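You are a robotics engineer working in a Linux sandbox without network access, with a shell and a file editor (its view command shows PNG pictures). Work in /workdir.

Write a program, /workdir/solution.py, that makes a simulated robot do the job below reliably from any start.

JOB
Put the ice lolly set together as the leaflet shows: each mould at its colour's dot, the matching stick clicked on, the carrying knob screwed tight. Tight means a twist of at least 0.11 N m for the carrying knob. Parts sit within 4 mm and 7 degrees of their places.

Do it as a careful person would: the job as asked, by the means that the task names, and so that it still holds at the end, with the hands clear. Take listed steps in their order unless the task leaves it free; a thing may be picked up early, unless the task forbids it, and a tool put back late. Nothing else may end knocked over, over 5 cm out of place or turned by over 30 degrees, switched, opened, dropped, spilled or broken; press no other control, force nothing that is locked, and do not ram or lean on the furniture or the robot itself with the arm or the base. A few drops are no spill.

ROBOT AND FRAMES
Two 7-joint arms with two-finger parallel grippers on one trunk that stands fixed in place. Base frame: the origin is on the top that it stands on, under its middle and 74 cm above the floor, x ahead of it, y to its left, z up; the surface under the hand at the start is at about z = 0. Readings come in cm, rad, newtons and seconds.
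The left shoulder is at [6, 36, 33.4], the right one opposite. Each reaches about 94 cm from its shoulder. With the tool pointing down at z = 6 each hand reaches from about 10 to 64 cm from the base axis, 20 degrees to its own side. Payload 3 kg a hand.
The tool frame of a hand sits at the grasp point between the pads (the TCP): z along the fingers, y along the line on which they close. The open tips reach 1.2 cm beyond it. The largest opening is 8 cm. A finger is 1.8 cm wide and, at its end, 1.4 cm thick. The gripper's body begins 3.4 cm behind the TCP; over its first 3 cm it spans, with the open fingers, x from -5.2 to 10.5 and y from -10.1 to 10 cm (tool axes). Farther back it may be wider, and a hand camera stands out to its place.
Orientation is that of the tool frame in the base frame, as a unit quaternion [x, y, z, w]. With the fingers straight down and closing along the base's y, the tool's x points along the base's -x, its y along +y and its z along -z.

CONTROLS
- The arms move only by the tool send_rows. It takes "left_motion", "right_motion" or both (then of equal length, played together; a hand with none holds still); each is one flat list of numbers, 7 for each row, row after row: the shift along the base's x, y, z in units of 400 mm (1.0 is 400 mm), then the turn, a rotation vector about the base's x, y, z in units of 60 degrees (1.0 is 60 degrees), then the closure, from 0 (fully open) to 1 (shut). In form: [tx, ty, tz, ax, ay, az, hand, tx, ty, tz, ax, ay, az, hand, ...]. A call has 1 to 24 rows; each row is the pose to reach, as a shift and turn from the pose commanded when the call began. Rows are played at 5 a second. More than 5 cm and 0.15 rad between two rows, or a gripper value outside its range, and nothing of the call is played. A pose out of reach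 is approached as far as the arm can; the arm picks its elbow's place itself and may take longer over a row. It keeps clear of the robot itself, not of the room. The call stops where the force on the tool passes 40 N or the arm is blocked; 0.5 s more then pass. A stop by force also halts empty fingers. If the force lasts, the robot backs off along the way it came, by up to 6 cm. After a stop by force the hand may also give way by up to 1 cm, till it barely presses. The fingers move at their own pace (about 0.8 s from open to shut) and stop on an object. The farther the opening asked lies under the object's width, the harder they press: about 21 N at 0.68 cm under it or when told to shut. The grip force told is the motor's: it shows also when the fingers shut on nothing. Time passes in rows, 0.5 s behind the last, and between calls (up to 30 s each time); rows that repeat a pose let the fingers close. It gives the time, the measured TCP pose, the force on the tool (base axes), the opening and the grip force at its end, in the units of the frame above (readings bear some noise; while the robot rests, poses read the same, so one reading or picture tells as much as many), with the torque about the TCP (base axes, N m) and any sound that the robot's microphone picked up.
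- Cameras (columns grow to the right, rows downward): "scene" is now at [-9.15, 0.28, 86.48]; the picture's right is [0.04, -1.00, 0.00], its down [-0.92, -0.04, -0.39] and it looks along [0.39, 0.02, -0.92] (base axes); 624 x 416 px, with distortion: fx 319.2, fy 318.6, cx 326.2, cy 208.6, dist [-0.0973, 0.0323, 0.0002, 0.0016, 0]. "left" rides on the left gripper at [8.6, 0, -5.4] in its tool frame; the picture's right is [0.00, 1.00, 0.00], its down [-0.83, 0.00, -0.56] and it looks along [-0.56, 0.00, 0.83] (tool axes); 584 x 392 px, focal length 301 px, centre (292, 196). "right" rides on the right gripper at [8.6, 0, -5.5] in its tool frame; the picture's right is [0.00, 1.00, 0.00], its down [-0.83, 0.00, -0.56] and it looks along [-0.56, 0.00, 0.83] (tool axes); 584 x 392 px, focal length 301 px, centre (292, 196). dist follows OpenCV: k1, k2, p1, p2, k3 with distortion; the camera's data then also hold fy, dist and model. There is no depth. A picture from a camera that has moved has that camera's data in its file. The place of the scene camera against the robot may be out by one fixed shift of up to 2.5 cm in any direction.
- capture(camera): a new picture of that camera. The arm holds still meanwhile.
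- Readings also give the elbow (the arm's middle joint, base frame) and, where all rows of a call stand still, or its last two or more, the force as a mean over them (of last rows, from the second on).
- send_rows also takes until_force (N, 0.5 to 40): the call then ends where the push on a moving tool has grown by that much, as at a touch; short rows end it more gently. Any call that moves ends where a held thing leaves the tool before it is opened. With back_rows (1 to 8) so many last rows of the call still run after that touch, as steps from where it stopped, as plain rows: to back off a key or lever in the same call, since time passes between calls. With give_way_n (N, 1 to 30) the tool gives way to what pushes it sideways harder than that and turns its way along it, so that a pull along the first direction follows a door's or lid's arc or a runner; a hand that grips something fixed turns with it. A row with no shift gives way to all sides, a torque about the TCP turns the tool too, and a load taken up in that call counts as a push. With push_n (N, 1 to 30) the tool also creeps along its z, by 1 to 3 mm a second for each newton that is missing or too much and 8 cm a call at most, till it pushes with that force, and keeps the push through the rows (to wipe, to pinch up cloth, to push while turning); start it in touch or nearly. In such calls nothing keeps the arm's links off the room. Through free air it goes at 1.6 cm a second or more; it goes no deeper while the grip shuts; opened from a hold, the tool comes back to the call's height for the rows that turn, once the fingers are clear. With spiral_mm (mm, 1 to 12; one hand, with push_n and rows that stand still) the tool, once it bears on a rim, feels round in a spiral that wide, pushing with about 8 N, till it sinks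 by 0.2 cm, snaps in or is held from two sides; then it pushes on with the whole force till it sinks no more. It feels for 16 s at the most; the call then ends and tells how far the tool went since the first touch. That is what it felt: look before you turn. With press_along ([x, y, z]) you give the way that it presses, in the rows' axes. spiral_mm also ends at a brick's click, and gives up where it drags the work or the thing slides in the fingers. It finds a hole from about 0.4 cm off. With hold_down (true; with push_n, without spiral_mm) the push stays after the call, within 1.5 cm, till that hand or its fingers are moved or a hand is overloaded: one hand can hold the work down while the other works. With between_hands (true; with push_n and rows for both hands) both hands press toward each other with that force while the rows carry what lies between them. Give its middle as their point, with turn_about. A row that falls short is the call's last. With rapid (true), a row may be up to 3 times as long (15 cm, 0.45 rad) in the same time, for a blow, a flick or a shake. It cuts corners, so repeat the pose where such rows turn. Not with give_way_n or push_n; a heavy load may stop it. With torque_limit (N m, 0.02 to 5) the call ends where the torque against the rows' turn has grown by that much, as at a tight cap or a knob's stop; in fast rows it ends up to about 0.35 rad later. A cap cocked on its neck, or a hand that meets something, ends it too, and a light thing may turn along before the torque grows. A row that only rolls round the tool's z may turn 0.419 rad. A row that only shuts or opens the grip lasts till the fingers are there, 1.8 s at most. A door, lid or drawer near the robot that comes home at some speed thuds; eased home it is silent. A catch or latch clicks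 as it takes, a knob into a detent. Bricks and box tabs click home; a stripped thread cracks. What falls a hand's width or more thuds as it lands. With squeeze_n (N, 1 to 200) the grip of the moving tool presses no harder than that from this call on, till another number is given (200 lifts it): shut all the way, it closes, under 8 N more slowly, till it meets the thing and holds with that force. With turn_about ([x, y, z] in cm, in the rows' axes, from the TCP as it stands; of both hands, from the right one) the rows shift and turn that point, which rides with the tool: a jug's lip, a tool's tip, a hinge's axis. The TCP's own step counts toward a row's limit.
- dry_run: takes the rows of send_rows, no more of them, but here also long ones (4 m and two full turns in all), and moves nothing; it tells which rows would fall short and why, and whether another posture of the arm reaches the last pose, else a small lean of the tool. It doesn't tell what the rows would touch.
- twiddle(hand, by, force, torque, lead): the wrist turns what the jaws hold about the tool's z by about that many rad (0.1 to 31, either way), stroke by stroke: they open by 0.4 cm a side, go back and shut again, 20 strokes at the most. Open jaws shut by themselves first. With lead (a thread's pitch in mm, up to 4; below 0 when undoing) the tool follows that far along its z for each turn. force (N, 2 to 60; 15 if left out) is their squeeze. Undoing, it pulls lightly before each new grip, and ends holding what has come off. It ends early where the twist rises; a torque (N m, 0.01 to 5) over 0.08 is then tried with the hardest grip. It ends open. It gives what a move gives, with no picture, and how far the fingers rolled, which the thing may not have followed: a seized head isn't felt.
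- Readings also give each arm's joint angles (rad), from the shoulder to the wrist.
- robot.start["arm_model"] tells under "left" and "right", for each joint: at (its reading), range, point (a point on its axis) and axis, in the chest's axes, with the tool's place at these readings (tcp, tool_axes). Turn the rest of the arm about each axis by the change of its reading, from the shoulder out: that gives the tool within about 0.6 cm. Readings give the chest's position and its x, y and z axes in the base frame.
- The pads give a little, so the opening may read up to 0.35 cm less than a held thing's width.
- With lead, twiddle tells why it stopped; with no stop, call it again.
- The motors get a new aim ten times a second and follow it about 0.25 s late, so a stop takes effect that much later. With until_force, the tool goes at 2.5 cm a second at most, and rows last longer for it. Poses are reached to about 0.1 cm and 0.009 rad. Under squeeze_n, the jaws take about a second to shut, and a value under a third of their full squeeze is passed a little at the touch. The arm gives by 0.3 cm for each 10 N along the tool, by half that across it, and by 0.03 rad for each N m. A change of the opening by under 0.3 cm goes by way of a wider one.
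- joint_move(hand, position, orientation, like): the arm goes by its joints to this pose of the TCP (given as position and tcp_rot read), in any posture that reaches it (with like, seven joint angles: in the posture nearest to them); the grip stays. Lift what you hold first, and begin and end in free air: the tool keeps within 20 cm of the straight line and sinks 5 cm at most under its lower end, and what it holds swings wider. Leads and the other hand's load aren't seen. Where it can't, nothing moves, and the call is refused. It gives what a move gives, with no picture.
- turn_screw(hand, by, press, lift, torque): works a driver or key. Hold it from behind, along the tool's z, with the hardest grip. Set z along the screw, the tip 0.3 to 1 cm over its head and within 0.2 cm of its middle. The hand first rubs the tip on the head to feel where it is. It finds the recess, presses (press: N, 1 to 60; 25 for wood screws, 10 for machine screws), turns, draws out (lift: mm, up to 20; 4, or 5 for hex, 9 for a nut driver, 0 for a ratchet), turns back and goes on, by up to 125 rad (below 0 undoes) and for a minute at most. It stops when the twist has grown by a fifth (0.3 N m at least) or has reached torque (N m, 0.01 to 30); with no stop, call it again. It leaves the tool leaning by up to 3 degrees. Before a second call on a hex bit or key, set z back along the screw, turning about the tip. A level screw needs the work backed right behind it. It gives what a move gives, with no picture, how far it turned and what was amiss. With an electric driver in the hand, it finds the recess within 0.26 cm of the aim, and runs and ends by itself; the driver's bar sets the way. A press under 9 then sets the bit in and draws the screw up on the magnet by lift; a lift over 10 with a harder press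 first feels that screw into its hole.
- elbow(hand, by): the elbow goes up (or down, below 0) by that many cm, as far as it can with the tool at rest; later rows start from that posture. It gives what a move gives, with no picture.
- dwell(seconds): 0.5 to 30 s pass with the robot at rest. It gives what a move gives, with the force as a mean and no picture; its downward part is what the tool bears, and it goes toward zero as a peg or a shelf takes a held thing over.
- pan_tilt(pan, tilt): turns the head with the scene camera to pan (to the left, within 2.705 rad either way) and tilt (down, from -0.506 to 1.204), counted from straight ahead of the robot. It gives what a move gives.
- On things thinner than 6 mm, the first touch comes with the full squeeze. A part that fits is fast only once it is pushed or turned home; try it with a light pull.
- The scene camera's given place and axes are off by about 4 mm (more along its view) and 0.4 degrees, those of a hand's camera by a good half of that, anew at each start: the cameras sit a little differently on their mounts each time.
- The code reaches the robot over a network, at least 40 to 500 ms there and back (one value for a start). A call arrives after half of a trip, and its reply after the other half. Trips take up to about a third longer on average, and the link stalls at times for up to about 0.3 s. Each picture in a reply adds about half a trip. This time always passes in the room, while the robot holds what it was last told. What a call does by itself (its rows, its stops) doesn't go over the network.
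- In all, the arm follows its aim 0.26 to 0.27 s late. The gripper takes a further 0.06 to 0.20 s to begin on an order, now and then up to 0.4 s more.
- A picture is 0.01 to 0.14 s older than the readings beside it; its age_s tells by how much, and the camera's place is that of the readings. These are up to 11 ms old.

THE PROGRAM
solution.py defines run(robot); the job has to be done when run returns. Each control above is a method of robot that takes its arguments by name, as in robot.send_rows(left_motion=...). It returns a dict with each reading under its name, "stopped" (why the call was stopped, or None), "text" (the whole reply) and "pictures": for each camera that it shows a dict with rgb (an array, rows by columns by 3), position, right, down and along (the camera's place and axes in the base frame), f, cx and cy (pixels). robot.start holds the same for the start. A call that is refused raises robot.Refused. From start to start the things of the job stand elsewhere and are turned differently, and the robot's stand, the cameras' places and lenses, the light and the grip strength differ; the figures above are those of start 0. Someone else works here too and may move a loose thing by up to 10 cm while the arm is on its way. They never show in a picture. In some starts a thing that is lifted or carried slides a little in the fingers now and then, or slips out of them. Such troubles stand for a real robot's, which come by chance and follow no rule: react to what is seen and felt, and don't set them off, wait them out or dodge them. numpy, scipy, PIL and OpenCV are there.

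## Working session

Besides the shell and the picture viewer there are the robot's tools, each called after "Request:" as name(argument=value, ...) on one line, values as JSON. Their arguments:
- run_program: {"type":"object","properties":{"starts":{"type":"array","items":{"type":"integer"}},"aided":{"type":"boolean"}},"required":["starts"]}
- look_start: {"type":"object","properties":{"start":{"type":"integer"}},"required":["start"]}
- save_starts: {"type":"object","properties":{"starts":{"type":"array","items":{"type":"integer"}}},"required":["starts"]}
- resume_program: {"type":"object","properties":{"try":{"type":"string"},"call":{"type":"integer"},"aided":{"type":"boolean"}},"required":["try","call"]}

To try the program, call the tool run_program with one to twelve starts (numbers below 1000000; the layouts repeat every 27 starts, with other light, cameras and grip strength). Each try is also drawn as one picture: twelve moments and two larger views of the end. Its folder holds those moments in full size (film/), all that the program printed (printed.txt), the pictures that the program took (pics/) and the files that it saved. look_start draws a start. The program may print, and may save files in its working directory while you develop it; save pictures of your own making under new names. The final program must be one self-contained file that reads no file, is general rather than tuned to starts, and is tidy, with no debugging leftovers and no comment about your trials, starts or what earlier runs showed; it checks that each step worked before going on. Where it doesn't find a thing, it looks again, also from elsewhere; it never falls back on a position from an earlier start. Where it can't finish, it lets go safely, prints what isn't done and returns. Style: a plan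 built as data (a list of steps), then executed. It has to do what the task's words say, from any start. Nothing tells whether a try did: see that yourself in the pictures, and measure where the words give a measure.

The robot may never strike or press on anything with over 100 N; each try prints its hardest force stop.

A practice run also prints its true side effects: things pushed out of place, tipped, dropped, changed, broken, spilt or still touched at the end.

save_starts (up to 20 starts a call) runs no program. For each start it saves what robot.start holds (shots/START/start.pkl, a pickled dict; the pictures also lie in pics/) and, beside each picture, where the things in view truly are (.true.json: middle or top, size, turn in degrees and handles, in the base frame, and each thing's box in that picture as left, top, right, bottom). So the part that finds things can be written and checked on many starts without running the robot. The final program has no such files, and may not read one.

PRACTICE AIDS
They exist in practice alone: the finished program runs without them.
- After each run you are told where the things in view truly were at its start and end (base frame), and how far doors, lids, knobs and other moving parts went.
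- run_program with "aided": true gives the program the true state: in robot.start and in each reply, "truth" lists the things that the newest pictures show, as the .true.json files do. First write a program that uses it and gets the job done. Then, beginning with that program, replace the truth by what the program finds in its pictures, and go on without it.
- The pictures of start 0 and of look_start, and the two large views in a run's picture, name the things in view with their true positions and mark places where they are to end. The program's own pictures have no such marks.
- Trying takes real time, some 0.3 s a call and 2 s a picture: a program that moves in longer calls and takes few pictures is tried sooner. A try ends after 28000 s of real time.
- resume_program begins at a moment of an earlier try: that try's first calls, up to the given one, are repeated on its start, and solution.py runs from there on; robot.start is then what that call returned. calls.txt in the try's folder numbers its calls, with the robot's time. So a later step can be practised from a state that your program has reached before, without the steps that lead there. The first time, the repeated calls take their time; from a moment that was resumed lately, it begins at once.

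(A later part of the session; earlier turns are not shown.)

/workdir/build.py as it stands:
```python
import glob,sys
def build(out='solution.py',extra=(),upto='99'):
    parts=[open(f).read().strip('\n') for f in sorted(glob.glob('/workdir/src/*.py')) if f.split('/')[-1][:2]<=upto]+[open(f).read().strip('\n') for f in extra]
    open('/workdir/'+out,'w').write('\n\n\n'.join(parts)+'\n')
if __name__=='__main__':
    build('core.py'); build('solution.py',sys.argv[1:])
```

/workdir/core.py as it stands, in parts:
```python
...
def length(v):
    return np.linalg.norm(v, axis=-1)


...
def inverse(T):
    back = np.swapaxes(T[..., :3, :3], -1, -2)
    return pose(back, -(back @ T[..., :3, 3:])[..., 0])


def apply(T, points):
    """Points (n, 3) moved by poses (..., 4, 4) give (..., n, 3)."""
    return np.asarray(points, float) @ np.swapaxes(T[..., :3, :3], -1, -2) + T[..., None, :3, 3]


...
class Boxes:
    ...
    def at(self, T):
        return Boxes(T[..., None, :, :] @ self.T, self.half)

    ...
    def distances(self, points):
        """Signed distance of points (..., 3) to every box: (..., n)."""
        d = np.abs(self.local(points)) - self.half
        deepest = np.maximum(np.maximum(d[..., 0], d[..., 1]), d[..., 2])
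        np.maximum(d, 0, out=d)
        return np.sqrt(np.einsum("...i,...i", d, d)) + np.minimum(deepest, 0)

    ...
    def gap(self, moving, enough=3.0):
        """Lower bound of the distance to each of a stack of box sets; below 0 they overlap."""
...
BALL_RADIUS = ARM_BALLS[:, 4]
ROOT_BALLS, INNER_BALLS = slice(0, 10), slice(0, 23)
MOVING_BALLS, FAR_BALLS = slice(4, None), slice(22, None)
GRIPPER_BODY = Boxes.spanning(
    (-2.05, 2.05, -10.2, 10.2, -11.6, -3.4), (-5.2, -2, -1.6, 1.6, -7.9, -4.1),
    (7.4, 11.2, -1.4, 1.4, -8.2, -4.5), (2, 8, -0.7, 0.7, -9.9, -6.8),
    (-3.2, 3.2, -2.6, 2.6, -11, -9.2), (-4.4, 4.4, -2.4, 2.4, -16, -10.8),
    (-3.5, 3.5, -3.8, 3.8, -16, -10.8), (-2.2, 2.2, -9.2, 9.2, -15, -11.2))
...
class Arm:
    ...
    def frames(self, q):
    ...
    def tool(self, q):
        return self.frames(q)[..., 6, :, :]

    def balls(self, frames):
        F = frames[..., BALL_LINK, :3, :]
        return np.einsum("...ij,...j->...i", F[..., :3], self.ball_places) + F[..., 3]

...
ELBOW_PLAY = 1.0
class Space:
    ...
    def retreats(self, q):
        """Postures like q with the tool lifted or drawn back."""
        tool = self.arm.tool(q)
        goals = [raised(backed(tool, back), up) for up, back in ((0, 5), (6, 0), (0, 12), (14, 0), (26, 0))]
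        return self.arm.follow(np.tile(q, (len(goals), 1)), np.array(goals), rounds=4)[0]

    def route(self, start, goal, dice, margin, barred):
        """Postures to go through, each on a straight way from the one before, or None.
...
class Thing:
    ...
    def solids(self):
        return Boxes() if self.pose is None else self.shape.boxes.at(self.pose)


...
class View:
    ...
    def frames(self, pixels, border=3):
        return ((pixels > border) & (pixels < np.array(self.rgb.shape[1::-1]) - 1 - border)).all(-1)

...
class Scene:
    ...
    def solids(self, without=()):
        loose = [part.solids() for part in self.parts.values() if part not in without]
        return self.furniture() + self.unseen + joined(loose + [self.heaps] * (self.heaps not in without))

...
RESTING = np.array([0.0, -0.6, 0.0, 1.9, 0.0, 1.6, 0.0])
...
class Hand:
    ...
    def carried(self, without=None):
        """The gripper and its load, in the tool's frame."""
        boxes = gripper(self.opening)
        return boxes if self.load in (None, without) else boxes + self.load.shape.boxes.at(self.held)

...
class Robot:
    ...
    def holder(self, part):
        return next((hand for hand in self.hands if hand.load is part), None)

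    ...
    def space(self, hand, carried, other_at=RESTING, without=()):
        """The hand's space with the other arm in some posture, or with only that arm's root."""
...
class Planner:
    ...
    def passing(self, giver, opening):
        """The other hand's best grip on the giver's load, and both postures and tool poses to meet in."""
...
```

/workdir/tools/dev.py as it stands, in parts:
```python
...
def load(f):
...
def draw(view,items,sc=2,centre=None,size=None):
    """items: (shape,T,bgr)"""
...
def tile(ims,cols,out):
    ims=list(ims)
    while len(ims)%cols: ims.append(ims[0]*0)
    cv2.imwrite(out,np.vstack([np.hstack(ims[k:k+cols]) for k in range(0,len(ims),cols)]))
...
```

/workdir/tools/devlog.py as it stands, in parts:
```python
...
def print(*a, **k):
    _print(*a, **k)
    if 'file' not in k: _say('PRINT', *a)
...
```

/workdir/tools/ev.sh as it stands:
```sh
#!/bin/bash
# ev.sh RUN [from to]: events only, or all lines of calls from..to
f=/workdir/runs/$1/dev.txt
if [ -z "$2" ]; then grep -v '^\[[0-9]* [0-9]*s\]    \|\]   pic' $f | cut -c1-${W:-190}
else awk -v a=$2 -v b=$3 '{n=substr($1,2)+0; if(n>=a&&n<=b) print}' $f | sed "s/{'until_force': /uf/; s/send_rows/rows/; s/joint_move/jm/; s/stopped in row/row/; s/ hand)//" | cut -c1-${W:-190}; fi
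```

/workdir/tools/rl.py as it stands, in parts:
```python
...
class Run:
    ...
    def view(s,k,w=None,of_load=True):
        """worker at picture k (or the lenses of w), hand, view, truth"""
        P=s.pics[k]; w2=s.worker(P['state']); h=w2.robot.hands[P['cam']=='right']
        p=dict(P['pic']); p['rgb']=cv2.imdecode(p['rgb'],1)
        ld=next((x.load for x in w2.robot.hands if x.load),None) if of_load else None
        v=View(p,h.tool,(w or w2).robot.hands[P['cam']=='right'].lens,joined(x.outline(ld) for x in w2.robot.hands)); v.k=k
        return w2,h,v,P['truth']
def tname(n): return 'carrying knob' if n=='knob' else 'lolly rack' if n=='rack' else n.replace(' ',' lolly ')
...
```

Request:
run_program(starts=[15,24,6,0,3,4], aided=true)

```text
start 15: the program ran to its end; ended at 978 s after 440 calls; force stops 0; side effects: none; picture: runs/021_start15/film.png
truly, at the start (base frame, cm): lolly rack middle [24.6, 0.4, 3.2], turned -47.0 degrees; red lolly mould middle [32.8, 30.0, 4.5], turned -100.0 degrees; orange lolly mould middle [41.6, 36.3, 4.5], turned -100.0 degrees; yellow lolly mould middle [31.4, 22.4, 4.5], turned -100.0 degrees; green lolly mould middle [43.0, 7.1, 4.0], turned 26.0 degrees; blue lolly mould middle [34.3, 37.7, 4.5], turned -100.0 degrees; purple lolly mould middle [40.2, 28.7, 4.5], turned -100.0 degrees; red lolly stick middle [41.9, -38.2, 5.9], turned -94.0 degrees; orange lolly stick middle [33.9, -37.7, 5.9], turned -94.0 degrees; yellow lolly stick middle [42.3, -30.4, 5.9], turned -94.0 degrees; green lolly stick middle [34.8, -22.1, 5.9], turned -94.0 degrees; blue lolly stick middle [48.2, -7.9, 2.9], turned 5.0 degrees; purple lolly stick middle [34.3, -29.9, 5.9], turned -94.0 degrees;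 carrying knob middle [25.5, 31.4, 5.7], turned 80.0 degrees; lolly leaflet middle [61.5, 6.9, 13.3], turned -89.0 degrees; orange t-shirt middle [61.8, -40.3, 3.6]
truly, at the end (base frame, cm): lolly rack middle [24.7, 0.2, 3.2], turned -63.0 degrees; red lolly mould middle [24.3, 8.1, 4.5], turned 117.0 degrees; orange lolly mould middle [27.7, 1.9, 4.5], turned 117.0 degrees; yellow lolly mould middle [31.1, -4.7, 4.5], turned 117.0 degrees; green lolly mould middle [18.2, 5.1, 4.5], turned -63.0 degrees; blue lolly mould middle [21.6, -1.4, 4.5], turned 117.0 degrees; purple lolly mould middle [25.0, -7.8, 4.5], turned -63.0 degrees; red lolly stick middle [24.3, 8.2, 7.6], turned -62.0 degrees; orange lolly stick middle [27.7, 1.8, 7.6], turned -63.0 degrees; yellow lolly stick middle [31.1, -4.7, 7.6], turned 117.0 degrees; green lolly stick middle [18.3, 5.0, 7.6], turned -63.0 degrees; blue lolly stick middle [21.6, -1.4, 7.6], turned -63.0 degrees; purple lolly stick middle [25.0, -7.9, 7.7], turned -63.0 degrees; carrying knob middle [24.7, 0.2, 10.3], turned 86.0 degrees
truly, parts that move: second window sash turns from 0 (shut) to 80 (open) degrees: 0 at the start, 0 to 0 on the way, 0 at the end
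The lolly set is put together.
calls 440 pics 71 cpu 110

start 24: the program ran to its end; ended at 1043 s after 497 calls; force stops 0; side effects: none; picture: runs/021_start24/film.png
truly, at the start (base frame, cm): lolly rack middle [35.0, -5.0, 3.2], turned 25.0 degrees; red lolly mould middle [34.0, 28.7, 4.5], turned -89.0 degrees; orange lolly mould middle [31.6, 48.1, 4.0], turned -69.0 degrees; yellow lolly mould middle [34.2, 20.9, 4.5], turned -89.0 degrees; green lolly mould middle [41.7, 21.1, 4.5], turned -89.0 degrees; blue lolly mould middle [33.8, 36.5, 4.5], turned -89.0 degrees; purple lolly mould middle [41.5, 28.9, 4.5], turned -89.0 degrees; red lolly stick middle [51.2, -40.6, 2.5], turned -174.0 degrees; orange lolly stick middle [32.8, -39.8, 5.9], turned -82.0 degrees; yellow lolly stick middle [52.0, -26.4, 1.9], turned 64.0 degrees; green lolly stick middle [30.7, -24.4, 5.9], turned -82.0 degrees; blue lolly stick middle [45.5, -23.2, 1.9], turned -86.0 degrees; purple lolly stick middle [31.8, -32.1, 5.9], turned -82.0 degrees; carrying knob middle [21.7, 28.0, 5.2], turned -23.0 degrees; lolly leaflet middle [61.6, 0.4, 13.3], turned -91.0 degrees; orange t-shirt middle [61.7, -40.3, 3.5]
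truly, at the end (base frame, cm): lolly rack middle [35.1, -5.0, 3.2], turned 26.0 degrees; red lolly mould middle [27.1, -5.0, 4.5], turned -154.0 degrees; orange lolly mould middle [33.6, -2.0, 4.5], turned 25.0 degrees; yellow lolly mould middle [40.1, 1.2, 4.5], turned 26.0 degrees; green lolly mould middle [30.0, -11.2, 4.5], turned -154.0 degrees; blue lolly mould middle [36.5, -8.2, 4.5], turned -154.0 degrees; purple lolly mould middle [43.1, -5.0, 4.5], turned 26.0 degrees; red lolly stick middle [27.2, -5.0, 7.6], turned -154.0 degrees; orange lolly stick middle [33.7, -1.9, 7.6], turned 25.0 degrees; yellow lolly stick middle [40.2, 1.3, 7.6], turned 25.0 degrees; green lolly stick middle [30.1, -11.2, 7.6], turned 26.0 degrees; blue lolly stick middle [36.5, -8.2, 7.6], turned 26.0 degrees; purple lolly stick middle [43.1, -4.9, 7.6], turned 26.0 degrees; carrying knob middle [35.1, -5.0, 10.3], turned -137.0 degrees
truly, parts that move: second window sash turns from 0 (shut) to 80 (open) degrees: 0 at the start, 0 to 0 on the way, 0 at the end
Trying to set the orange mould at its dot: the fingers did not get all the way in.
Trying to click the green stick on: the green stick is not where it was.
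The lolly set is put together.
calls 497 pics 97 cpu 140

start 6: the program ran to its end; ended at 1136 s after 653 calls; force stops 0; side effects: none; picture: runs/021_start6/film.png
truly, at the start (base frame, cm): lolly rack middle [28.4, -10.2, 3.2], turned 169.0 degrees; red lolly mould middle [34.5, 18.5, 4.5], turned -90.0 degrees; orange lolly mould middle [47.7, 38.5, 4.0], turned -128.0 degrees; yellow lolly mould middle [34.5, 10.7, 4.5], turned -90.0 degrees; green lolly mould middle [42.0, 10.7, 4.5], turned -90.0 degrees; blue lolly mould middle [33.9, 32.3, 4.0], turned -162.0 degrees; purple lolly mould middle [42.0, 18.5, 4.5], turned -90.0 degrees; red lolly stick middle [45.5, -41.3, 1.3], turned -86.0 degrees; orange lolly stick middle [28.0, -44.6, 5.9], turned -94.0 degrees; yellow lolly stick middle [43.1, -39.7, 2.6], turned -44.0 degrees; green lolly stick middle [29.1, -29.0, 5.9], turned -94.0 degrees; blue lolly stick middle [37.1, -29.6, 5.9], turned -94.0 degrees; purple lolly stick middle [28.6, -36.8, 5.9], turned -94.0 degrees; carrying knob middle [19.0, 23.4, 5.2], turned 56.0 degrees; lolly leaflet middle [58.5, -7.3, 13.3], turned -91.0 degrees; drying stand middle [32.5, -37.1, 3.4], turned -94.0 degrees
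truly, at the end (base frame, cm): lolly rack middle [28.5, -10.2, 3.2], turned 174.0 degrees; red lolly mould middle [35.2, -14.4, 4.5], turned 174.0 degrees; orange lolly mould middle [28.1, -13.7, 4.5], turned 174.0 degrees; yellow lolly mould middle [20.9, -12.9, 4.5], turned 174.0 degrees; green lolly mould middle [36.1, -7.5, 4.5], turned -6.0 degrees; blue lolly mould middle [28.9, -6.9, 4.5], turned 174.0 degrees; purple lolly mould middle [21.6, -6.1, 4.5], turned -6.0 degrees; red lolly stick middle [35.3, -14.4, 7.7], turned 173.0 degrees; orange lolly stick middle [28.1, -13.7, 7.7], turned 174.0 degrees; yellow lolly stick middle [42.5, -38.0, 3.1], turned -99.0 degrees; green lolly stick middle [36.2, -7.6, 7.6], turned -6.0 degrees; blue lolly stick middle [28.9, -6.9, 7.6], turned 174.0 degrees; purple lolly stick middle [21.7, -6.1, 7.6], turned -6.0 degrees; carrying knob middle [28.5, -10.2, 10.3], turned -170.0 degrees
truly, parts that move: second window sash turns from 0 (shut) to 80 (open) degrees: 0 at the start, 0 to 0 on the way, 0 at the end
Trying to click the yellow stick on: there is less room than it seemed.
Trying to click the yellow stick on: the fingers did not get all the way in.
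Trying to click the yellow stick on: the fingers did not get all the way in.
Trying to click the yellow stick on: there is less room than it seemed.
Trying to click the yellow stick on: no grip that an arm can reach.
Trying to start the carrying knob on its stud: it did not go into its seat.
Trying to screw the carrying knob tight: the knob is not where it was.
Not done: click the yellow stick on.
calls 653 pics 90 cpu 154

start 0: the program ran to its end; ended at 1315 s after 628 calls; force stops 0; side effects: none; picture: runs/021_start0/film.png
truly, at the start (base frame, cm): lolly rack middle [32.5, 6.2, 3.2], turned 73.0 degrees; red lolly mould middle [33.8, 33.6, 4.5], turned -86.0 degrees; orange lolly mould middle [40.7, 41.9, 4.5], turned -86.0 degrees; yellow lolly mould middle [34.3, 25.8, 4.5], turned -86.0 degrees; green lolly mould middle [41.8, 26.4, 4.5], turned -86.0 degrees; blue lolly mould middle [35.5, 52.8, 4.0], turned 26.0 degrees; purple lolly mould middle [41.2, 34.1, 4.5], turned -86.0 degrees; red lolly stick middle [43.6, -50.2, 1.9], turned -127.0 degrees; orange lolly stick middle [19.4, -39.7, 3.0], turned 179.0 degrees; yellow lolly stick middle [38.5, -21.5, 5.9], turned -90.0 degrees; green lolly stick middle [22.7, -28.2, 3.0], turned 89.0 degrees; blue lolly stick middle [38.5, -13.7, 5.9], turned -90.0 degrees; purple lolly stick middle [15.1, -24.8, 3.0], turned 28.0 degrees; carrying knob middle [20.6, 36.4, 5.2], turned -113.0 degrees; orange t-shirt middle [61.8, -35.3, 3.6]; lolly leaflet middle [59.6, 11.9, 13.3], turned -89.0 degrees
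truly, at the end (base frame, cm): lolly rack middle [32.8, 6.2, 3.2], turned 72.0 degrees; red lolly mould middle [27.3, 0.4, 4.5], turned -108.0 degrees; orange lolly mould middle [29.6, 7.3, 4.5], turned -108.0 degrees; yellow lolly mould middle [31.8, 14.2, 4.5], turned 72.0 degrees; green lolly mould middle [33.7, -1.7, 4.5], turned -108.0 degrees; blue lolly mould middle [36.1, 5.2, 4.5], turned -108.0 degrees; purple lolly mould middle [38.3, 11.9, 4.5], turned -108.0 degrees; red lolly stick middle [20.0, -11.1, 1.9], turned 176.0 degrees; orange lolly stick middle [29.6, 7.4, 7.6], turned 72.0 degrees; yellow lolly stick middle [31.8, 14.2, 7.6], turned 71.0 degrees; green lolly stick middle [33.7, -1.8, 7.6], turned 73.0 degrees; blue lolly stick middle [36.1, 5.3, 7.6], turned -109.0 degrees; purple lolly stick middle [38.3, 12.0, 7.6], turned -108.0 degrees; carrying knob middle [32.8, 6.2, 10.3], turned -90.0 degrees
truly, parts that move: second window sash turns from 0 (shut) to 80 (open) degrees: 0 at the start, 0 to 0 on the way, 0 at the end; second window handle turns from 0 (shut) to 90 (open) degrees: 0 at the start, 0 to 0 on the way, 0 at the end
Trying to click the red stick on: no way for the left arm.
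Trying to click the red stick on: no way for the right arm.
Trying to click the red stick on: no way for the right arm.
Trying to click the red stick on: no way for the right arm.
Trying to click the red stick on: no way for the right arm.
Trying to click the purple stick on: the purple stick is not where it was.
Trying to click the purple stick on: the purple stick is not where it was.
Trying to start the carrying knob on its stud: it is not in the fingers as it should be.
Not done: click the red stick on.
calls 628 pics 147 cpu 326

start 3: the program ran to its end; ended at 780 s after 415 calls; force stops 0; side effects: none; picture: runs/021_start3/film.png
truly, at the start (base frame, cm): lolly rack middle [32.6, 0.4, 3.2], turned -177.0 degrees; red lolly mould middle [34.5, 28.5, 4.5], turned -90.0 degrees; orange lolly mould middle [42.0, 36.3, 4.5], turned -90.0 degrees; yellow lolly mould middle [34.5, 20.7, 4.5], turned -90.0 degrees; green lolly mould middle [43.8, 12.6, 4.0], turned -138.0 degrees; blue lolly mould middle [34.5, 36.3, 4.5], turned -90.0 degrees; purple lolly mould middle [42.0, 28.5, 4.5], turned -90.0 degrees; red lolly stick middle [38.6, -42.1, 1.9], turned -35.0 degrees; orange lolly stick middle [21.0, -24.9, 1.9], turned 72.0 degrees; yellow lolly stick middle [36.0, -23.4, 5.9], turned -84.0 degrees; green lolly stick middle [20.4, -20.2, 1.9], turned 84.0 degrees; blue lolly stick middle [35.2, -15.7, 5.9], turned -84.0 degrees; purple lolly stick middle [28.0, -24.3, 5.9], turned -84.0 degrees; carrying knob middle [20.9, 19.9, 5.2], turned -60.0 degrees; lolly leaflet middle [61.0, 5.7, 13.3], turned -89.0 degrees; mould block middle [34.5, 28.5, 1.1], turned -90.0 degrees
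truly, at the end (base frame, cm): lolly rack middle [32.6, 0.0, 3.2], turned -174.0 degrees; red lolly mould middle [40.1, -2.8, 4.5], turned 6.0 degrees; orange lolly mould middle [33.0, -3.4, 4.5], turned -175.0 degrees; yellow lolly mould middle [25.7, -4.2, 4.5], turned -174.0 degrees; green lolly mould middle [39.5, 4.1, 4.5], turned 6.0 degrees; blue lolly mould middle [32.3, 3.3, 4.5], turned -174.0 degrees; red lolly stick middle [40.2, -2.8, 7.7], turned -173.0 degrees; orange lolly stick middle [8.6, -21.4, 1.9], turned 59.0 degrees; yellow lolly stick middle [25.7, -4.2, 7.6], turned 6.0 degrees; green lolly stick middle [39.5, 4.1, 7.6], turned 5.0 degrees; blue lolly stick middle [32.3, 3.3, 7.6], turned 6.0 degrees; purple lolly stick middle [25.0, 2.6, 7.6], turned 6.0 degrees; carrying knob middle [32.6, 0.0, 10.3], turned -130.0 degrees
truly, parts that move: second window sash turns from 0 (shut) to 80 (open) degrees: 0 at the start, 0 to 0 on the way, 0 at the end
Trying to click the orange stick on: no grip that an arm can reach.
Trying to click the orange stick on: no grip that an arm can reach.
Trying to click the orange stick on: no grip that an arm can reach.
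Trying to click the orange stick on: no grip that an arm can reach.
Trying to click the orange stick on: no grip that an arm can reach.
Not done: click the orange stick on.
calls 415 pics 73 cpu 135

start 4: the program ran to its end; ended at 1092 s after 539 calls; force stops 0; side effects: none; picture: runs/021_start4/film.png
truly, at the start (base frame, cm): lolly rack middle [28.1, 6.5, 3.2], turned -103.0 degrees; red lolly mould middle [34.5, 33.5, 4.5], turned -90.0 degrees; orange lolly mould middle [42.0, 41.3, 4.5], turned -90.0 degrees; yellow lolly mould middle [34.5, 25.7, 4.5], turned -90.0 degrees; green lolly mould middle [42.0, 25.7, 4.5], turned -90.0 degrees; blue lolly mould middle [51.4, 39.6, 4.0], turned 161.0 degrees; purple lolly mould middle [42.0, 33.5, 4.5], turned -90.0 degrees; red lolly stick middle [38.2, -32.3, 5.9], turned -88.0 degrees; orange lolly stick middle [30.2, -32.6, 5.9], turned -88.0 degrees; yellow lolly stick middle [37.9, -24.5, 5.9], turned -88.0 degrees; green lolly stick middle [17.9, -10.1, 1.9], turned 77.0 degrees; blue lolly stick middle [41.5, -0.3, 3.0], turned 158.0 degrees; purple lolly stick middle [30.0, -24.8, 5.9], turned -88.0 degrees; carrying knob middle [20.6, 36.4, 5.2], turned 4.0 degrees; green t-shirt middle [61.1, 46.7, 3.2]; lolly leaflet middle [58.4, 10.8, 13.3], turned -88.0 degrees
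truly, at the end (base frame, cm): lolly rack middle [28.1, 6.5, 3.2], turned -103.0 degrees; red lolly mould middle [33.0, 12.8, 4.5], turned -103.0 degrees; orange lolly mould middle [31.4, 5.9, 4.5], turned 77.0 degrees; yellow lolly mould middle [29.9, -1.3, 4.5], turned -103.0 degrees; green lolly mould middle [26.4, 14.3, 4.5], turned 77.0 degrees; blue lolly mould middle [24.9, 7.3, 4.5], turned 77.0 degrees; purple lolly mould middle [23.2, 0.2, 4.5], turned -102.0 degrees; red lolly stick middle [33.0, 12.7, 7.6], turned -103.0 degrees; orange lolly stick middle [31.4, 5.8, 7.6], turned 77.0 degrees; yellow lolly stick middle [29.9, -1.2, 7.7], turned -102.0 degrees; green lolly stick middle [26.4, 14.4, 7.6], turned -103.0 degrees; blue lolly stick middle [24.9, 7.4, 7.7], turned -103.0 degrees; purple lolly stick middle [23.2, 0.2, 7.7], turned -102.0 degrees; carrying knob middle [33.2, 32.1, 3.4], turned -76.0 degrees
truly, parts that move: second window sash turns from 0 (shut) to 80 (open) degrees: 0 at the start, 0 to 0 on the way, 0 at the end
Trying to start the carrying knob on its stud: the knob is not where it was.
Trying to start the carrying knob on its stud: the knob is not where it was.
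Trying to start the carrying knob on its stud: it is not in the fingers as it should be.
Trying to start the carrying knob on its stud: it is not in the fingers as it should be.
Trying to start the carrying knob on its stud: it is not in the fingers as it should be.
Not done: start the carrying knob on its stud; screw the carrying knob tight.
calls 539 pics 137 cpu 236
```

```bash
cd /workdir; W=210 tools/ev.sh 021_start0 | sed -n '/pick red stick/,$p' | grep -v "^\S* \S* refit" | head -60; for s in 15 24 6 0 3 4; do grep -c REFUSED runs/021_start$s/dev.txt; done
```

```text
[232 460s] pick red stick right z0.8 w1.0 p90 s0.9 k15 q[ 0.07  0.45 -0.06  2.3  -0.7   1.05 -0.33] (1.4s)
[243 476s] inspect red stick 0.88 held [ 1.56 -0.66  2.64] z[-0.04  1.   -0.06] ERR [-0.   -0.   -0.14] tilt 90/88 yaw 0 (0.1s)
[243 476s] passing z3.3 w1.2 p0 s0.0 k0 (1.5s)
[245 482s] PRINT Trying to click the red stick on: no way for the left arm.
[247 500s] inspect red stick 0.73 held [ 1.62 -0.66  2.54] z[-0.04  1.   -0.06] ERR [-0.04  0.08 -0.05] tilt 86/86 yaw 0 (1.8s)
[247 500s] passing z3.3 w1.2 p0 s0.0 k0 (1.7s)
[252 512s] inspect red stick 0.84 held [ 1.66 -0.65  2.52] z[-0.04  1.   -0.06] ERR [-0.04 -0.02  0.08] tilt 35/35 yaw -1 (0.3s)
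[258 520s] inspect red stick 0.9 held [-0.13 -0.03  3.13] z[ 0.    0.01 -1.  ] ERR [0.07 0.07 0.03] tilt 35/35 yaw -0 (0.1s)
[258 520s] PRINT Trying to click the red stick on: no way for the right arm.
[258 520s] PRINT Trying to click the red stick on: no way for the right arm.
[258 520s] PRINT Trying to click the red stick on: no way for the right arm.
[258 520s] PRINT Trying to click the red stick on: no way for the right arm.
[289 620s] survey redm:1.00 oram:1.00 yelm:1.00 grem:1.00 blum:1.00 purm:1.00 reds:0.00 oras:1.00 yels:1.00 gres:0.82 blus:0.83 purs:0.91 knok:0.74 (23.8s)
[295 633s] pick purple stick left z-3.4 w0.3 p120 s0.0 k0 q[ 0.88  0.59  0.51  1.98 -0.43  0.68 -1.01] (1.1s)
[299 643s] PRINT Trying to click the purple stick on: the purple stick is not where it was.
[330 707s] survey redm:1.00 oram:1.00 yelm:1.00 grem:1.00 blum:1.00 purm:1.00 reds:0.00 oras:1.00 yels:1.00 gres:0.85 blus:0.77 purs:0.93 knok:0.76 (23.8s)
[336 721s] pick purple stick left z-3.4 w0.3 p120 s0.0 k0 q[ 1.1   0.49  0.29  2.09 -0.19  0.59 -0.47] (1.0s)
[340 727s] PRINT Trying to click the purple stick on: the purple stick is not where it was.
[370 795s] survey redm:1.00 oram:1.00 yelm:1.00 grem:1.00 blum:1.00 purm:1.00 reds:0.00 oras:1.00 yels:1.00 gres:0.83 blus:0.75 purs:0.93 knok:0.77 (23.5s)
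[376 810s] pick purple stick left z-2.0 w0.3 p135 s0.0 k15 q[ 0.72  0.57  0.57  2.22 -1.14  0.22  0.13] (1.3s)
[388 828s] inspect purple stick 0.99 held [-1.55  0.    1.39] z[-0.71 -0.    0.71] ERR [-0.11 -0.15 -0.09] tilt 119/119 yaw 0 (0.1s)
[388 828s] passing z3.3 w1.2 p0 s0.0 k0 (1.5s)
[396 842s] inspect purple stick 0.74 held [-1.55 -0.03  1.41] z[-0.71  0.    0.71] ERR [-0.11 -0.04  0.1 ] tilt 47/47 yaw 0 (2.2s)
[402 853s] inspect purple stick 0.89 held [-0.05 -0.06  3.37] z[-0.  0. -1.] ERR [ 0.   -0.07  0.18] tilt 47/47 yaw 1 (0.1s)
[405 861s] inspect purple stick 0.82 held [-0.06 -0.06  3.37] z[-0.  0. -1.] ERR [0.07 0.06 0.18] tilt 0/0 yaw -0 (0.1s)
[405 861s] find_seat [37.77 12.21  7.6 ] ERR [ 0.07  0.11 -0.  ] tilt 0/0 yaw -0 (0.1s)
[411 873s] sits_right purple stick True off [-0.06  0.06  0.  ] ERR [-0.03  0.01 -0.  ] tilt 0/0 yaw -0 (0.1s)
[411 873s] pick blue stick right z3.3 w1.2 p0 s0.0 k0 q[ 0.35 -0.07  0.26  2.75  0.04  0.46 -1.  ] (1.2s)
[421 888s] inspect blue stick 0.88 held [ 0.02 -0.04  3.18] z[-0.  0. -1.] ERR [0.06 0.06 0.15] tilt 1/0 yaw 1 (0.1s)
[423 890s] inspect blue stick 0.82 held [-0.03 -0.03  3.24] z[-0. -0. -1.] ERR [0.02 0.06 0.08] tilt 0/0 yaw 1 (0.1s)
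[423 890s] find_seat [35.88  5.38  7.6 ] ERR [ 0.08  0.08 -0.  ] tilt 0/0 yaw -0 (0.1s)
[429 902s] sits_right blue stick True off [ 0.09 -0.07 -0.  ] ERR [-0.02 -0.02 -0.  ] tilt 0/0 yaw 1 (0.1s)
[435 910s] pick green stick left z0.8 w1.0 p90 s0.9 k15 q[ 1.11  0.52  0.15  2.11 -0.87  0.22 -0.84] (3.2s)
[448 934s] inspect green stick 0.95 held [-0.6   1.12  3.26] z[-0.   -1.    0.02] ERR [0.02 0.09 0.01] tilt 111/111 yaw -14 (0.2s)
[448 934s] passing z3.3 w1.2 p15 s0.0 k0 (1.2s)
[455 946s] inspect green stick 0.89 held [-0.63  1.08  3.3 ] z[-0.01 -1.    0.  ] ERR [0.07 0.02 0.04] tilt 24/24 yaw 4 (0.3s)
[461 954s] inspect green stick 0.92 held [ 0.74 -0.07  3.22] z[-0.26  0.   -0.96] ERR [0.09 0.12 0.  ] tilt 24/24 yaw 0 (0.2s)
[465 960s] inspect green stick 0.84 held [ 0.74 -0.06  3.26] z[-0.27  0.   -0.96] ERR [ 0.08  0.12 -0.02] tilt 0/1 yaw -1 (0.1s)
[465 960s] find_seat [33.64 -1.68  7.6 ] ERR [ 0.04  0.02 -0.  ] tilt 0/0 yaw -0 (0.1s)
[471 971s] sits_right green stick True off [-0.07  0.06  0.  ] ERR [ 0.04  0.02 -0.  ] tilt 0/1 yaw -0 (0.1s)
[471 971s] pick knob right z4.4 w3.1 p15 s0.0 k15 q[ 0.67  1.08  0.91  1.31 -0.47  1.08  0.93] (14.6s)
[483 1004s] inspect knob 0.57 held [-3.08 -0.06  3.36] z[ 0.7   0.01 -0.72] ERR [1.22 1.83 0.46] tilt 32/0 yaw 25 (1.6s)
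[483 1004s] passing z-2.3 w1.2 p165 s0.0 k0 (6.5s)
[490 1025s] inspect knob 0.24 held [-3.08 -0.06  3.36] z[ 0.7   0.01 -0.72] ERR [-0.98 -1.4   1.6 ] tilt 145/118 yaw 5 (2.4s)
[497 1046s] PRINT Trying to start the carrying knob on its stud: it is not in the fingers as it should be.
[527 1111s] survey redm:1.00 oram:1.00 yelm:1.00 grem:1.00 blum:1.00 purm:1.00 reds:0.89 oras:1.00 yels:1.00 gres:1.00 blus:1.00 purs:1.00 knok:0.91 (22.0s)
[533 1122s] pick knob right z0.3 w1.2 p90 s0.9 k0 q[ 1.17  0.71  0.03  1.71  0.1   0.61 -1.47] (5.9s)
[545 1147s] inspect knob 0.85 held [ 0.35 -0.05  0.95] z[-1.   -0.01 -0.01] ERR [ 0.11 -0.05  0.25] tilt 86/84 yaw 6 (0.2s)
[545 1147s] passing z4.4 w3.1 p0 s0.0 k0 (6.5s)
[551 1164s] inspect knob 0.56 held [ 0.29 -0.04  1.1 ] z[-1.   -0.01 -0.02] ERR [ 0.   -0.12  0.09] tilt 67/66 yaw 19 (2.7s)
[557 1176s] inspect knob 0.73 held [0.11 0.03 4.31] z[ 0.07 -0.01 -1.  ] ERR [-0.05  0.09  0.29] tilt 64/65 yaw 21 (1.4s)
[562 1185s] inspect knob 0.4 held [0.11 0.03 4.31] z[ 0.07 -0.01 -1.  ] ERR [-0.25 -0.06  0.16] tilt 0/2 yaw 42 (0.1s)
[562 1185s] find_seat [32.49  6.3  11.  ] ERR [-0.01  0.1  -0.  ] tilt 0/0 yaw 0 (0.1s)
[573 1203s] sits_right knob True off [0. 0. 0.] ERR [-0.31  0.2  -0.  ] tilt 0/0 yaw 86 (0.1s)
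[628 1315s] PRINT Not done: click the red stick on.
2
1
2
0
0
1
```

```bash
cd /workdir && cat tools/dev.py | head -40; tools/ev.sh 021_start0 243 262; grep -h REFUSED runs/021_*/dev.txt | cut -c1-330
```

```text
import sys; sys.path[:0]=['/workdir','/workdir/tools']
from core import *
import pickle,glob,time,re
def truth(L): return {t['name']:t for l in L for t in (l.get('truth') or [])}
def tp(t,z=None): return flat_pose(t['centre'][0],t['centre'][1],np.radians(t['yaw']),t['centre'][2] if z is None else z)
def load(f):
    L=pickle.load(open(f,'rb')); s=int(re.search(r'start(\d+)',f).group(1))
    d=pickle.load(open(f'/workdir/shots/{s%27}/start.pkl','rb')); hands=[Hand(h,d) for h in HANDS]
    lens={h:Lens() for h in HANDS}; V=[]
    for l in L:
        if l['cam']=='scene': continue
        for h in hands: h.q=l['q'][h.name]; h.tool=l['tool'][h.name]; h.opening=l['opening'][h.name]
        v=View(l['pic'],l['tool'][l['cam']],lens[l['cam']],joined(h.outline() for h in hands)); v.tag=l['tag']; v.cam=l['cam']; v.log=l; V.append(v)
    return V,lens,truth(L),d,hands
def draw(view,items,sc=2,centre=None,size=None):
    """items: (shape,T,bgr)"""
    im=cv2.resize(view.rgb[...,::-1].astype(np.uint8),None,fx=sc,fy=sc,interpolation=cv2.INTER_CUBIC)
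    for shape,T,col in items:
        if T is None: continue
        p,n=silhouette(view,shape,T)
        for u,v in (view.project(apply(T,p))[0]+.5)*sc:
            if abs(u)<1e4 and abs(v)<1e4: cv2.circle(im,(int(u),int(v)),1,col,-1)
    if centre is not None:
        u,v=((view.project(np.asarray(centre))[0])*sc).clip(-1e4,1e4); im=cv2.warpAffine(im,np.float32([[1,0,size/2-u],[0,1,size/2-v]]),(size,size))
    return im
def tile(ims,cols,out):
    ims=list(ims)
    while len(ims)%cols: ims.append(ims[0]*0)
    cv2.imwrite(out,np.vstack([np.hstack(ims[k:k+cols]) for k in range(0,len(ims),cols)]))
FILES=sorted(glob.glob('/workdir/runs/008_*/log.pkl'),key=lambda f:int(re.search(r'start(\d+)',f).group(1)))
[243 476s]   pic 52 right
[243 476s] inspect red stick 0.88 held [ 1.56 -0.66  2.64] z[-0.04  1.   -0.06] ERR [-0.   -0.   -0.14] tilt 90/88 yaw 0 (0.1s)
[243 476s] passing z3.3 w1.2 p0 s0.0 k0 (1.5s)
[244 479s]    rows left [43.25 36.01 64.36] o 2.58 F [-0.1, -1.0, 0.4] Tz -0.04     
[245 482s]    jm right [ 35.74 -12.56  28.57] o 0.92 F [0.5, 0.1, -0.1] Tz 0.0     
[245 482s] PRINT Trying to click the red stick on: no way for the left arm.
[246 500s]    jm right [33.99 31.95 14.99] o 0.91 F [0.0, -0.3, 0.5] Tz -0.02     
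[247 500s]   pic 53 right
[247 500s] inspect red stick 0.73 held [ 1.62 -0.66  2.54] z[-0.04  1.   -0.06] ERR [-0.04  0.08 -0.05] tilt 86/86 yaw 0 (1.8s)
[247 500s] passing z3.3 w1.2 p0 s0.0 k0 (1.7s)
[248 505s]    rows left [43.26 36.   64.36] o 2.58 F [0.0, -0.3, 0.3] Tz -0.06     
[249 509s]    jm right [33.06 10.19 28.43] o 0.9 F [-1.1, 0.8, 0.0] Tz 0.04     
[250 512s]    jm left [37.87 14.8  32.78] o 2.58 F [-0.3, 0.1, 0.2] Tz -0.02     
[251 512s]   pic 54 right
[252 512s]   pic 55 left
[252 512s] inspect red stick 0.84 held [ 1.66 -0.65  2.52] z[-0.04  1.   -0.06] ERR [-0.04 -0.02  0.08] tilt 35/35 yaw -1 (0.3s)
[253 514s]    rows left [37.92 14.76 32.83] o 2.58 F [0.0, 0.0, 0.2] Tz 0.03     
[254 517s]    rows left [35.37 13.05 28.67] o 2.58 F [0.0, 0.2, -0.1] Tz 0.03 uf3.0}    
[255 518s]    rows left [35.39 13.04 28.67] o 1.16 F [0.3, -1.1, 0.1] Tz 0.01     
[256 519s]    rows right [33.05 10.21 28.41] o 2.99 F [0.4, 0.4, 0.7] Tz -0.01     
[257 520s]    rows right [29.17  9.07 31.46] o 2.99 F [0.8, 0.6, 0.0] Tz 0.01     
[258 520s]   pic 56 left
[258 520s] inspect red stick 0.9 held [-0.13 -0.03  3.13] z[ 0.    0.01 -1.  ] ERR [0.07 0.07 0.03] tilt 35/35 yaw -0 (0.1s)
[258 520s] PRINT Trying to click the red stick on: no way for the right arm.
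[258 520s] PRINT Trying to click the red stick on: no way for the right arm.
[258 520s] PRINT Trying to click the red stick on: no way for the right arm.
[258 520s] PRINT Trying to click the red stick on: no way for the right arm.
[259 552s]    jm left [44.96 23.44 50.32] o 1.16 F [0.4, 0.4, 0.5] Tz -0.01     
[260 554s]    jm left [43.3 36.  64.4] o 1.16 F [-0.6, -1.1, -1.0] Tz -0.03     
[261 559s]    jm right [ 43.27 -36.03  64.38] o 2.99 F [0.1, -0.7, -0.3] Tz 0.0     
[262 561s]    jm left [51.61 35.28 38.32] o 1.16 F [0.4, 0.5, 1.6] Tz -0.03     
[220 512s] REFUSED joint_move it found no way there; nothing moved right [-0.86  0.39  2.14  2.35 -0.38  1.04 -0.82] from [array([ 0. , -0.6, -0. ,  1.9,  0. ,  1.6,  0. ]), array([-0.45, -0.02,  1.37,  2.45, -0.1 ,  1.04, -1.17])]
[269 614s] REFUSED joint_move it found no way there; nothing moved right [ 0.67  0.08 -0.38  2.37  0.74  1.66 -2.45] from [array([ 0. , -0.6, -0. ,  1.9,  0. ,  1.6, -0. ]), array([ 0.56,  0.38,  0.09,  2.24, -0.26,  0.79,  0.74])]
[329 684s] REFUSED joint_move it found no way there; nothing moved right [-0.58  0.12  0.74  2.52  0.97  1.57 -2.58] from [array([ 0.01, -0.6 , -0.  ,  1.9 , -0.  ,  1.6 ,  0.  ]), array([-0.78,  0.34,  0.75,  2.72,  1.5 ,  1.8 ,  1.32])]
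[524 1053s] REFUSED joint_move it found no way there; nothing moved right [ 0.28  0.12  0.15  2.21  0.48  1.77 -2.35] from [array([ 0.01, -0.6 , -0.01,  1.9 , -0.01,  1.6 ,  0.01]), array([ 1.15,  0.86,  0.05,  1.38, -0.15,  0.9 ,  1.48])]
[208 410s] REFUSED joint_move it found no way there; nothing moved left [1.05 0.25 0.06 2.11 0.23 0.96 0.77] from [array([ 0.84,  0.89,  0.74,  1.11, -0.53,  1.07, -3.29]), array([-0. , -0.6,  0. ,  1.9,  0. ,  1.6,  0. ])]
[250 489s] REFUSED joint_move it found no way there; nothing moved left [ 0.44  0.15  0.09  2.55  0.84  1.02 -0.4 ] from [array([ 1.25, -0.12, -0.16,  2.58,  0.47,  0.08,  1.32]), array([-0. , -0.6,  0. ,  1.9,  0. ,  1.6,  0. ])]
```

```bash
cd /workdir && ./py build.py tools/devlog.py && cat > /tmp/t.py <<'EOF'
from rl import *
np.set_printoptions(precision=2,suppress=True,linewidth=200)
R=Run('021_start0')
def parts(sp,q):
    q=np.atleast_2d(q); frames=sp.arm.frames(q); tool,balls=frames[:,6],sp.arm.balls(frames)
    moving,radius=balls[:,MOVING_BALLS],BALL_RADIUS[MOVING_BALLS,None]; others=BALL_RADIUS[:len(sp.balls)]
    g=dict(foot=2*sp.arm.foot.gap(sp.carried.at(tool)),guard=2*sp.arm.guarded.gap(GRIPPER_BODY.at(tool),1.0),
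      bb=2*(length(balls[:,FAR_BALLS,None]-balls[:,None,ROOT_BALLS])-BALL_RADIUS[FAR_BALLS,None]-BALL_RADIUS[ROOT_BALLS]),
      cb=2*(sp.carried.distances(apply(inverse(tool),balls[:,INNER_BALLS]))-BALL_RADIUS[INNER_BALLS,None]),
      sol=sp.solids.distances(moving)-radius-ELBOW_PLAY,solc=sp.solids.gap(sp.carried.at(tool)),
      ob=length(moving[:,:,None]-sp.balls)-radius-others-ELBOW_PLAY,oc=sp.carried.distances(apply(inverse(tool),sp.balls))-others[:,None])
    return {k:round(float(v.min()),2) for k,v in g.items()}
w,h,v,t=R.view(56)
right=w.robot.hands[1]; left=w.robot.hands[0]
sp=w.robot.space(right,right.carried(),left.q)
print(right.q,left.q,parts(sp,right.q),parts(sp,RESTING))
print([parts(sp,q) for q in sp.retreats(right.q)])
t0=time.time(); print(sp.route(right.q,RESTING,w.robot.dice,2,[]),time.time()-t0)
w,h,v,t=R.view(52)
right=w.robot.hands[1]; left=w.robot.hands[0]
g,qg,tg,qt,tt=w.planner.passing(right,right.release)
right.q=qg; right.tool=tg; left.opening=g.opening
sp=w.robot.space(left,left.carried(),qg)
print(tg[:3,3],qg,qt,parts(sp,qt),parts(sp,RESTING))
print([parts(sp,q) for q in sp.retreats(qt)])
t0=time.time(); print(sp.route(RESTING,qt,w.robot.dice,2,[]),time.time()-t0)
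EOF
./py /tmp/t.py
```

```text
[ 0.72 -0.26  0.48  2.53 -1.26  0.61 -3.  ] [ 0.27 -0.29  0.14  2.52  0.58  1.32  1.31] {'foot': 70.78, 'guard': 40.44, 'bb': 28.62, 'cb': 18.54, 'sol': 2.07, 'solc': 3.2, 'ob': 14.35, 'oc': 6.97} {'foot': 116.44, 'guard': 101.32, 'bb': 72.06, 'cb': 16.86, 'sol': 6.55, 'solc': 9.57, 'ob': 40.5, 'oc': 37.93}
[{'foot': 69.81, 'guard': 43.3, 'bb': 25.97, 'cb': 18.6, 'sol': -1.8, 'solc': 3.9, 'ob': 16.1, 'oc': 7.32}, {'foot': 77.5, 'guard': 48.93, 'bb': 31.66, 'cb': 18.39, 'sol': 2.07, 'solc': 3.13, 'ob': 11.4, 'oc': 2.49}, {'foot': 70.28, 'guard': 49.0, 'bb': 25.68, 'cb': 18.07, 'sol': -7.2, 'solc': 1.0, 'ob': 18.79, 'oc': 9.9}, {'foot': 87.86, 'guard': 61.6, 'bb': 38.87, 'cb': 16.04, 'sol': 2.07, 'solc': 3.39, 'ob': 8.5, 'oc': -1.44}, {'foot': 105.61, 'guard': 82.33, 'bb': 52.72, 'cb': 14.03, 'sol': 0.28, 'solc': 7.86, 'ob': 9.23, 'oc': 1.02}]
None 4.5612266063690186
[ 36.57 -12.02  27.62] [-0.34 -0.02  0.6   2.39  0.83  1.62 -0.82] [ 0.87 -0.27  0.18  2.54  0.09  0.38  1.04] {'foot': 78.29, 'guard': 53.02, 'bb': 47.68, 'cb': 18.27, 'sol': 5.77, 'solc': 1.74, 'ob': 14.28, 'oc': 10.12} {'foot': 116.44, 'guard': 101.32, 'bb': 72.06, 'cb': 16.86, 'sol': 15.35, 'solc': 15.15, 'ob': 45.08, 'oc': 43.86}
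[{'foot': 79.79, 'guard': 60.45, 'bb': 47.92, 'cb': 18.51, 'sol': 5.11, 'solc': 3.47, 'ob': 15.74, 'oc': 10.19}, {'foot': 85.41, 'guard': 61.36, 'bb': 52.22, 'cb': 18.54, 'sol': 5.67, 'solc': 1.91, 'ob': 13.29, 'oc': 7.57}, {'foot': 83.46, 'guard': 71.59, 'bb': 49.77, 'cb': 18.67, 'sol': 5.11, 'solc': 6.62, 'ob': 18.72, 'oc': 10.42}, {'foot': 96.15, 'guard': 73.7, 'bb': 59.09, 'cb': 18.65, 'sol': 5.51, 'solc': 6.04, 'ob': 13.59, 'oc': 4.01}, {'foot': 114.2, 'guard': 93.89, 'bb': 70.24, 'cb': 18.4, 'sol': 5.51, 'solc': 16.67, 'ob': 18.16, 'oc': 7.22}]
[array([ 0.88, -0.58,  0.15,  2.52,  0.12,  0.71,  1.01]), array([ 0.87, -0.27,  0.18,  2.54,  0.09,  0.38,  1.04])] 0.09740567207336426
```

```bash
cd /workdir && cat > /tmp/t.py <<'EOF'
from rl import *
np.set_printoptions(precision=2,suppress=True,linewidth=200)
big=[]
for f in sorted(glob.glob('runs/021_*/log.pkl')):
    L=pickle.load(open(f,'rb'))
    for ok,h,like,before in L['jm']:
        d=np.array(like)-before[h]['q']
        if np.abs(d).max()>2.9: big.append((round(np.abs(d).max(),2),ok,int(np.abs(d).argmax())))
print(sorted(big))
EOF
./py /tmp/t.py; W=200 tools/ev.sh 021_start0 | grep "purple stick" | head; tools/ev.sh 021_start24 | grep -B3 -A3 "PRINT Try"
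```

```text
[(np.float64(3.0), True, 6), (np.float64(3.03), True, 6), (np.float64(3.07), True, 6), (np.float64(3.14), True, 6), (np.float64(3.17), True, 6), (np.float64(3.19), False, 6), (np.float64(3.23), True, 6), (np.float64(3.29), True, 6), (np.float64(3.54), True, 6), (np.float64(3.83), False, 6), (np.float64(3.9), False, 6), (np.float64(4.06), False, 6)]
[293 630s] refit purple stick 0.93 moved [-0.05 -0.04 -0.02 -0.01  0.   -0.  ] ERR [ 0.03 -0.05 -0.01] tilt 119/120 yaw -1 (0.1s)
[295 633s] refit purple stick 0.93 moved [-0.03  0.02 -0.03  0.01  0.01  0.02] ERR [ 0.03 -0.   -0.04] tilt 119/120 yaw 2 (0.1s)
[295 633s] pick purple stick left z-3.4 w0.3 p120 s0.0 k0 q[ 0.88  0.59  0.51  1.98 -0.43  0.68 -1.01] (1.1s)
[299 643s] refit purple stick 0.00 moved [-0.24  0.15  0.08 -0.02  0.02  0.03] ERR [ 0.32 -0.57  0.06] tilt 118/120 yaw -37 (0.1s)
[299 643s] PRINT Trying to click the purple stick on: the purple stick is not where it was.
[334 716s] refit purple stick 1.00 moved [ 0.01 -0.02  0.01 -0.01 -0.01 -0.01] ERR [-0.03 -0.07 -0.07] tilt 119/120 yaw 0 (0.1s)
[336 721s] refit purple stick 0.99 moved [-0.12  0.03  0.02 -0.   -0.    0.01] ERR [-0.16 -0.02 -0.  ] tilt 119/120 yaw 3 (0.1s)
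[336 721s] pick purple stick left z-3.4 w0.3 p120 s0.0 k0 q[ 1.1   0.49  0.29  2.09 -0.19  0.59 -0.47] (1.0s)
[340 727s] refit purple stick 0.00 moved [-0.01  0.03  0.   -0.01 -0.02  0.  ] ERR [-0.05 -0.02 -0.02] tilt 119/120 yaw 1 (0.1s)
[340 727s] PRINT Trying to click the purple stick on: the purple stick is not where it was.
[55 134s] sits_right yellow mould True off [0. 0. 0.] ERR [-0.1  -0.14  0.  ] tilt 0/0 yaw 0 (0.1s)
[55 134s] pick orange mould left z3.6 w2.5 p0 s0.0 k15 q[-1.   -0.11  0.34  2.82 -2.59 -0.19 -2.4 ] (1.7s)
[60 148s] refit orange mould 1.00 moved [-0.04 -0.23 -0.1  -0.02  0.    0.01] ERR [ 0.01 -0.03  0.03] tilt 0/0 yaw 0 (0.1s)
[64 154s] PRINT Trying to set the orange mould at its dot: the fingers did not get all the way in.
[64 154s] pick orange mould left z3.6 w2.5 p0 s0.0 k15 q[-0.28 -0.18 -0.17  2.88 -0.07  0.7  -1.58] (0.8s)
[67 160s] refit orange mould 1.00 moved [ 0.05  0.09 -0.01 -0.   -0.    0.  ] ERR [0.07 0.07 0.01] tilt 0/0 yaw 0 (0.1s)
[74 173s] inspect orange mould 0.88 held [-0.14  0.34  3.75] z[ 0.01 -0.08 -1.  ] ERR [ 0.08 -0.08 -0.04] tilt 10/10 yaw 0 (0.3s)
--
[350 729s] sits_right blue stick True off [-0.09  0.03 -0.  ] ERR [-0.03  0.15  0.  ] tilt 0/0 yaw 1 (0.1s)
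[350 729s] pick green stick left z3.3 w1.2 p0 s0.0 k0 q[ 1.15  0.54  0.04  1.81 -0.03  0.79 -0.25] (1.7s)
[354 737s] refit green stick 0.06 moved [-0.18 -0.83  0.1  -0.   -0.   -0.01] ERR [2.21 0.16 0.  ] tilt 0/0 yaw 9 (0.1s)
[354 737s] PRINT Trying to click the green stick on: the green stick is not where it was.
[383 795s] survey redm:1.00 oram:1.00 yelm:1.00 grem:1.00 blum:1.00 purm:1.00 reds:1.00 oras:1.00 yels:1.00 gres:0.82 blus:1.00 purs:1.00 knok:0.76 (13.6s)
[383 795s] pick green stick left z3.3 w1.2 p0 s0.0 k0 q[ 0.8   0.6   0.47  1.8  -0.36  0.82 -3.31] (1.1s)
[389 809s] refit green stick 0.92 moved [ 0.08  0.01  0.07 -0.   -0.   -0.01] ERR [ 0.02  0.01 -0.03] tilt 0/0 yaw 0 (0.1s)
```

```bash
cd /workdir && cat > tools/moved.py <<'EOF'
"""Lists things that moved between pictures while not in a hand."""
from rl import *
np.set_printoptions(precision=1,suppress=True,linewidth=200)
for name in sys.argv[1:]:
    R=Run(name); last={}; held=set(); print('==',name)
    for k,P in enumerate(R.pics):
        loads={tname(h['load']) for h in P['state']['hands'].values() if h['load']}
        for n in loads: last.pop(n,None)
        for n,t in P['truth'].items():
            if n in loads or 'centre' not in t or 'window' in n: continue
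            if n in last:
                k0,n0,t0=last[n]; d=np.array(t['centre'])-t0['centre']; dy=(t.get('yaw',0)-t0.get('yaw',0)+180)%360-180; dt=(t.get('tilt') or 0)-(t0.get('tilt') or 0)
                inrack=any(tname(m)==n and s[2] for m,s in P['state']['parts'].items())
                if (length(d)>0.6 or abs(dy)>6 or abs(dt)>6) and not inrack: print(f'  calls {n0}-{P["n"]} pics {k0}-{k} {n}: {np.array(t0["centre"])} by {d} yaw {dy:.0f} tilt {dt:.0f}')
            last[n]=k,P['n'],t
EOF
./py tools/moved.py 021_start{15,24,6,0,3,4}
cat > tools/pv.py <<'EOF'
"""pv.py RUN out.png k[:part] ... : pictures with the believed outline of a part."""
from rl import *
R=Run(sys.argv[1]); ims=[]
for a in sys.argv[2:]:
    k,_,n=a.partition(':'); n=n.replace('_',' ')
    k=int(k) if k[0]!='c' else max(i for i,P in enumerate(R.pics) if P['n']<=int(k[1:]))
    w,h,v,t=R.view(k); items=[]
    if n:
        p=w.scene.parts[n]; hd=w.robot.holder(p); items=[(p.shape,hd.tool@hd.held if hd else p.pose,(255,0,255))]
    im=draw(v,items,sc=1); cv2.putText(im,f'{k} c{R.pics[k]["n"]} {h.name}',(5,15),0,.5,(0,255,255)); ims.append(im)
tile(ims,min(3,len(ims)) if len(ims)!=4 else 2,'view/pv.png')
EOF
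./py tools/pv.py 021_start0 c299:purple_stick c340:purple_stick c380:purple_stick c475:knob c483:knob c489:knob
```

```text
== 021_start15
== 021_start24
  calls 306-313 pics 65-66 green lolly stick: [ 30.7 -24.4   5.9] by [0.2 0.4 0.6] yaw -2 tilt 9
  calls 306-313 pics 65-66 drying stand: [ 35.7 -31.6   3.4] by [0.3 0.3 1.3] yaw -2 tilt 9
  calls 313-318 pics 66-67 green lolly stick: [ 30.9 -24.    6.5] by [-2.6 -1.3 -0.6] yaw -9 tilt -9
  calls 313-318 pics 66-67 drying stand: [ 36.  -31.3   4.7] by [-4.  -2.  -1.3] yaw -9 tilt -9
== 021_start6
  calls 228-235 pics 48-49 yellow lolly stick: [ 43.1 -39.6   2.6] by [-0.6  1.6  0.5] yaw -54 tilt 6
== 021_start0
  calls 295-299 pics 70-71 purple lolly stick: [ 15.1 -24.8   3. ] by [-0.5  0.7  0. ] yaw 38 tilt 0
== 021_start3
  calls 275-280 pics 62-63 orange lolly stick: [ 21.  -24.9   1.9] by [-12.4   3.5   0. ] yaw -13 tilt 0
  calls 275-280 pics 62-63 drying stand: [ 31.8 -23.8   3.7] by [ 3.5  1.  -0.3] yaw -12 tilt -2
== 021_start4
```

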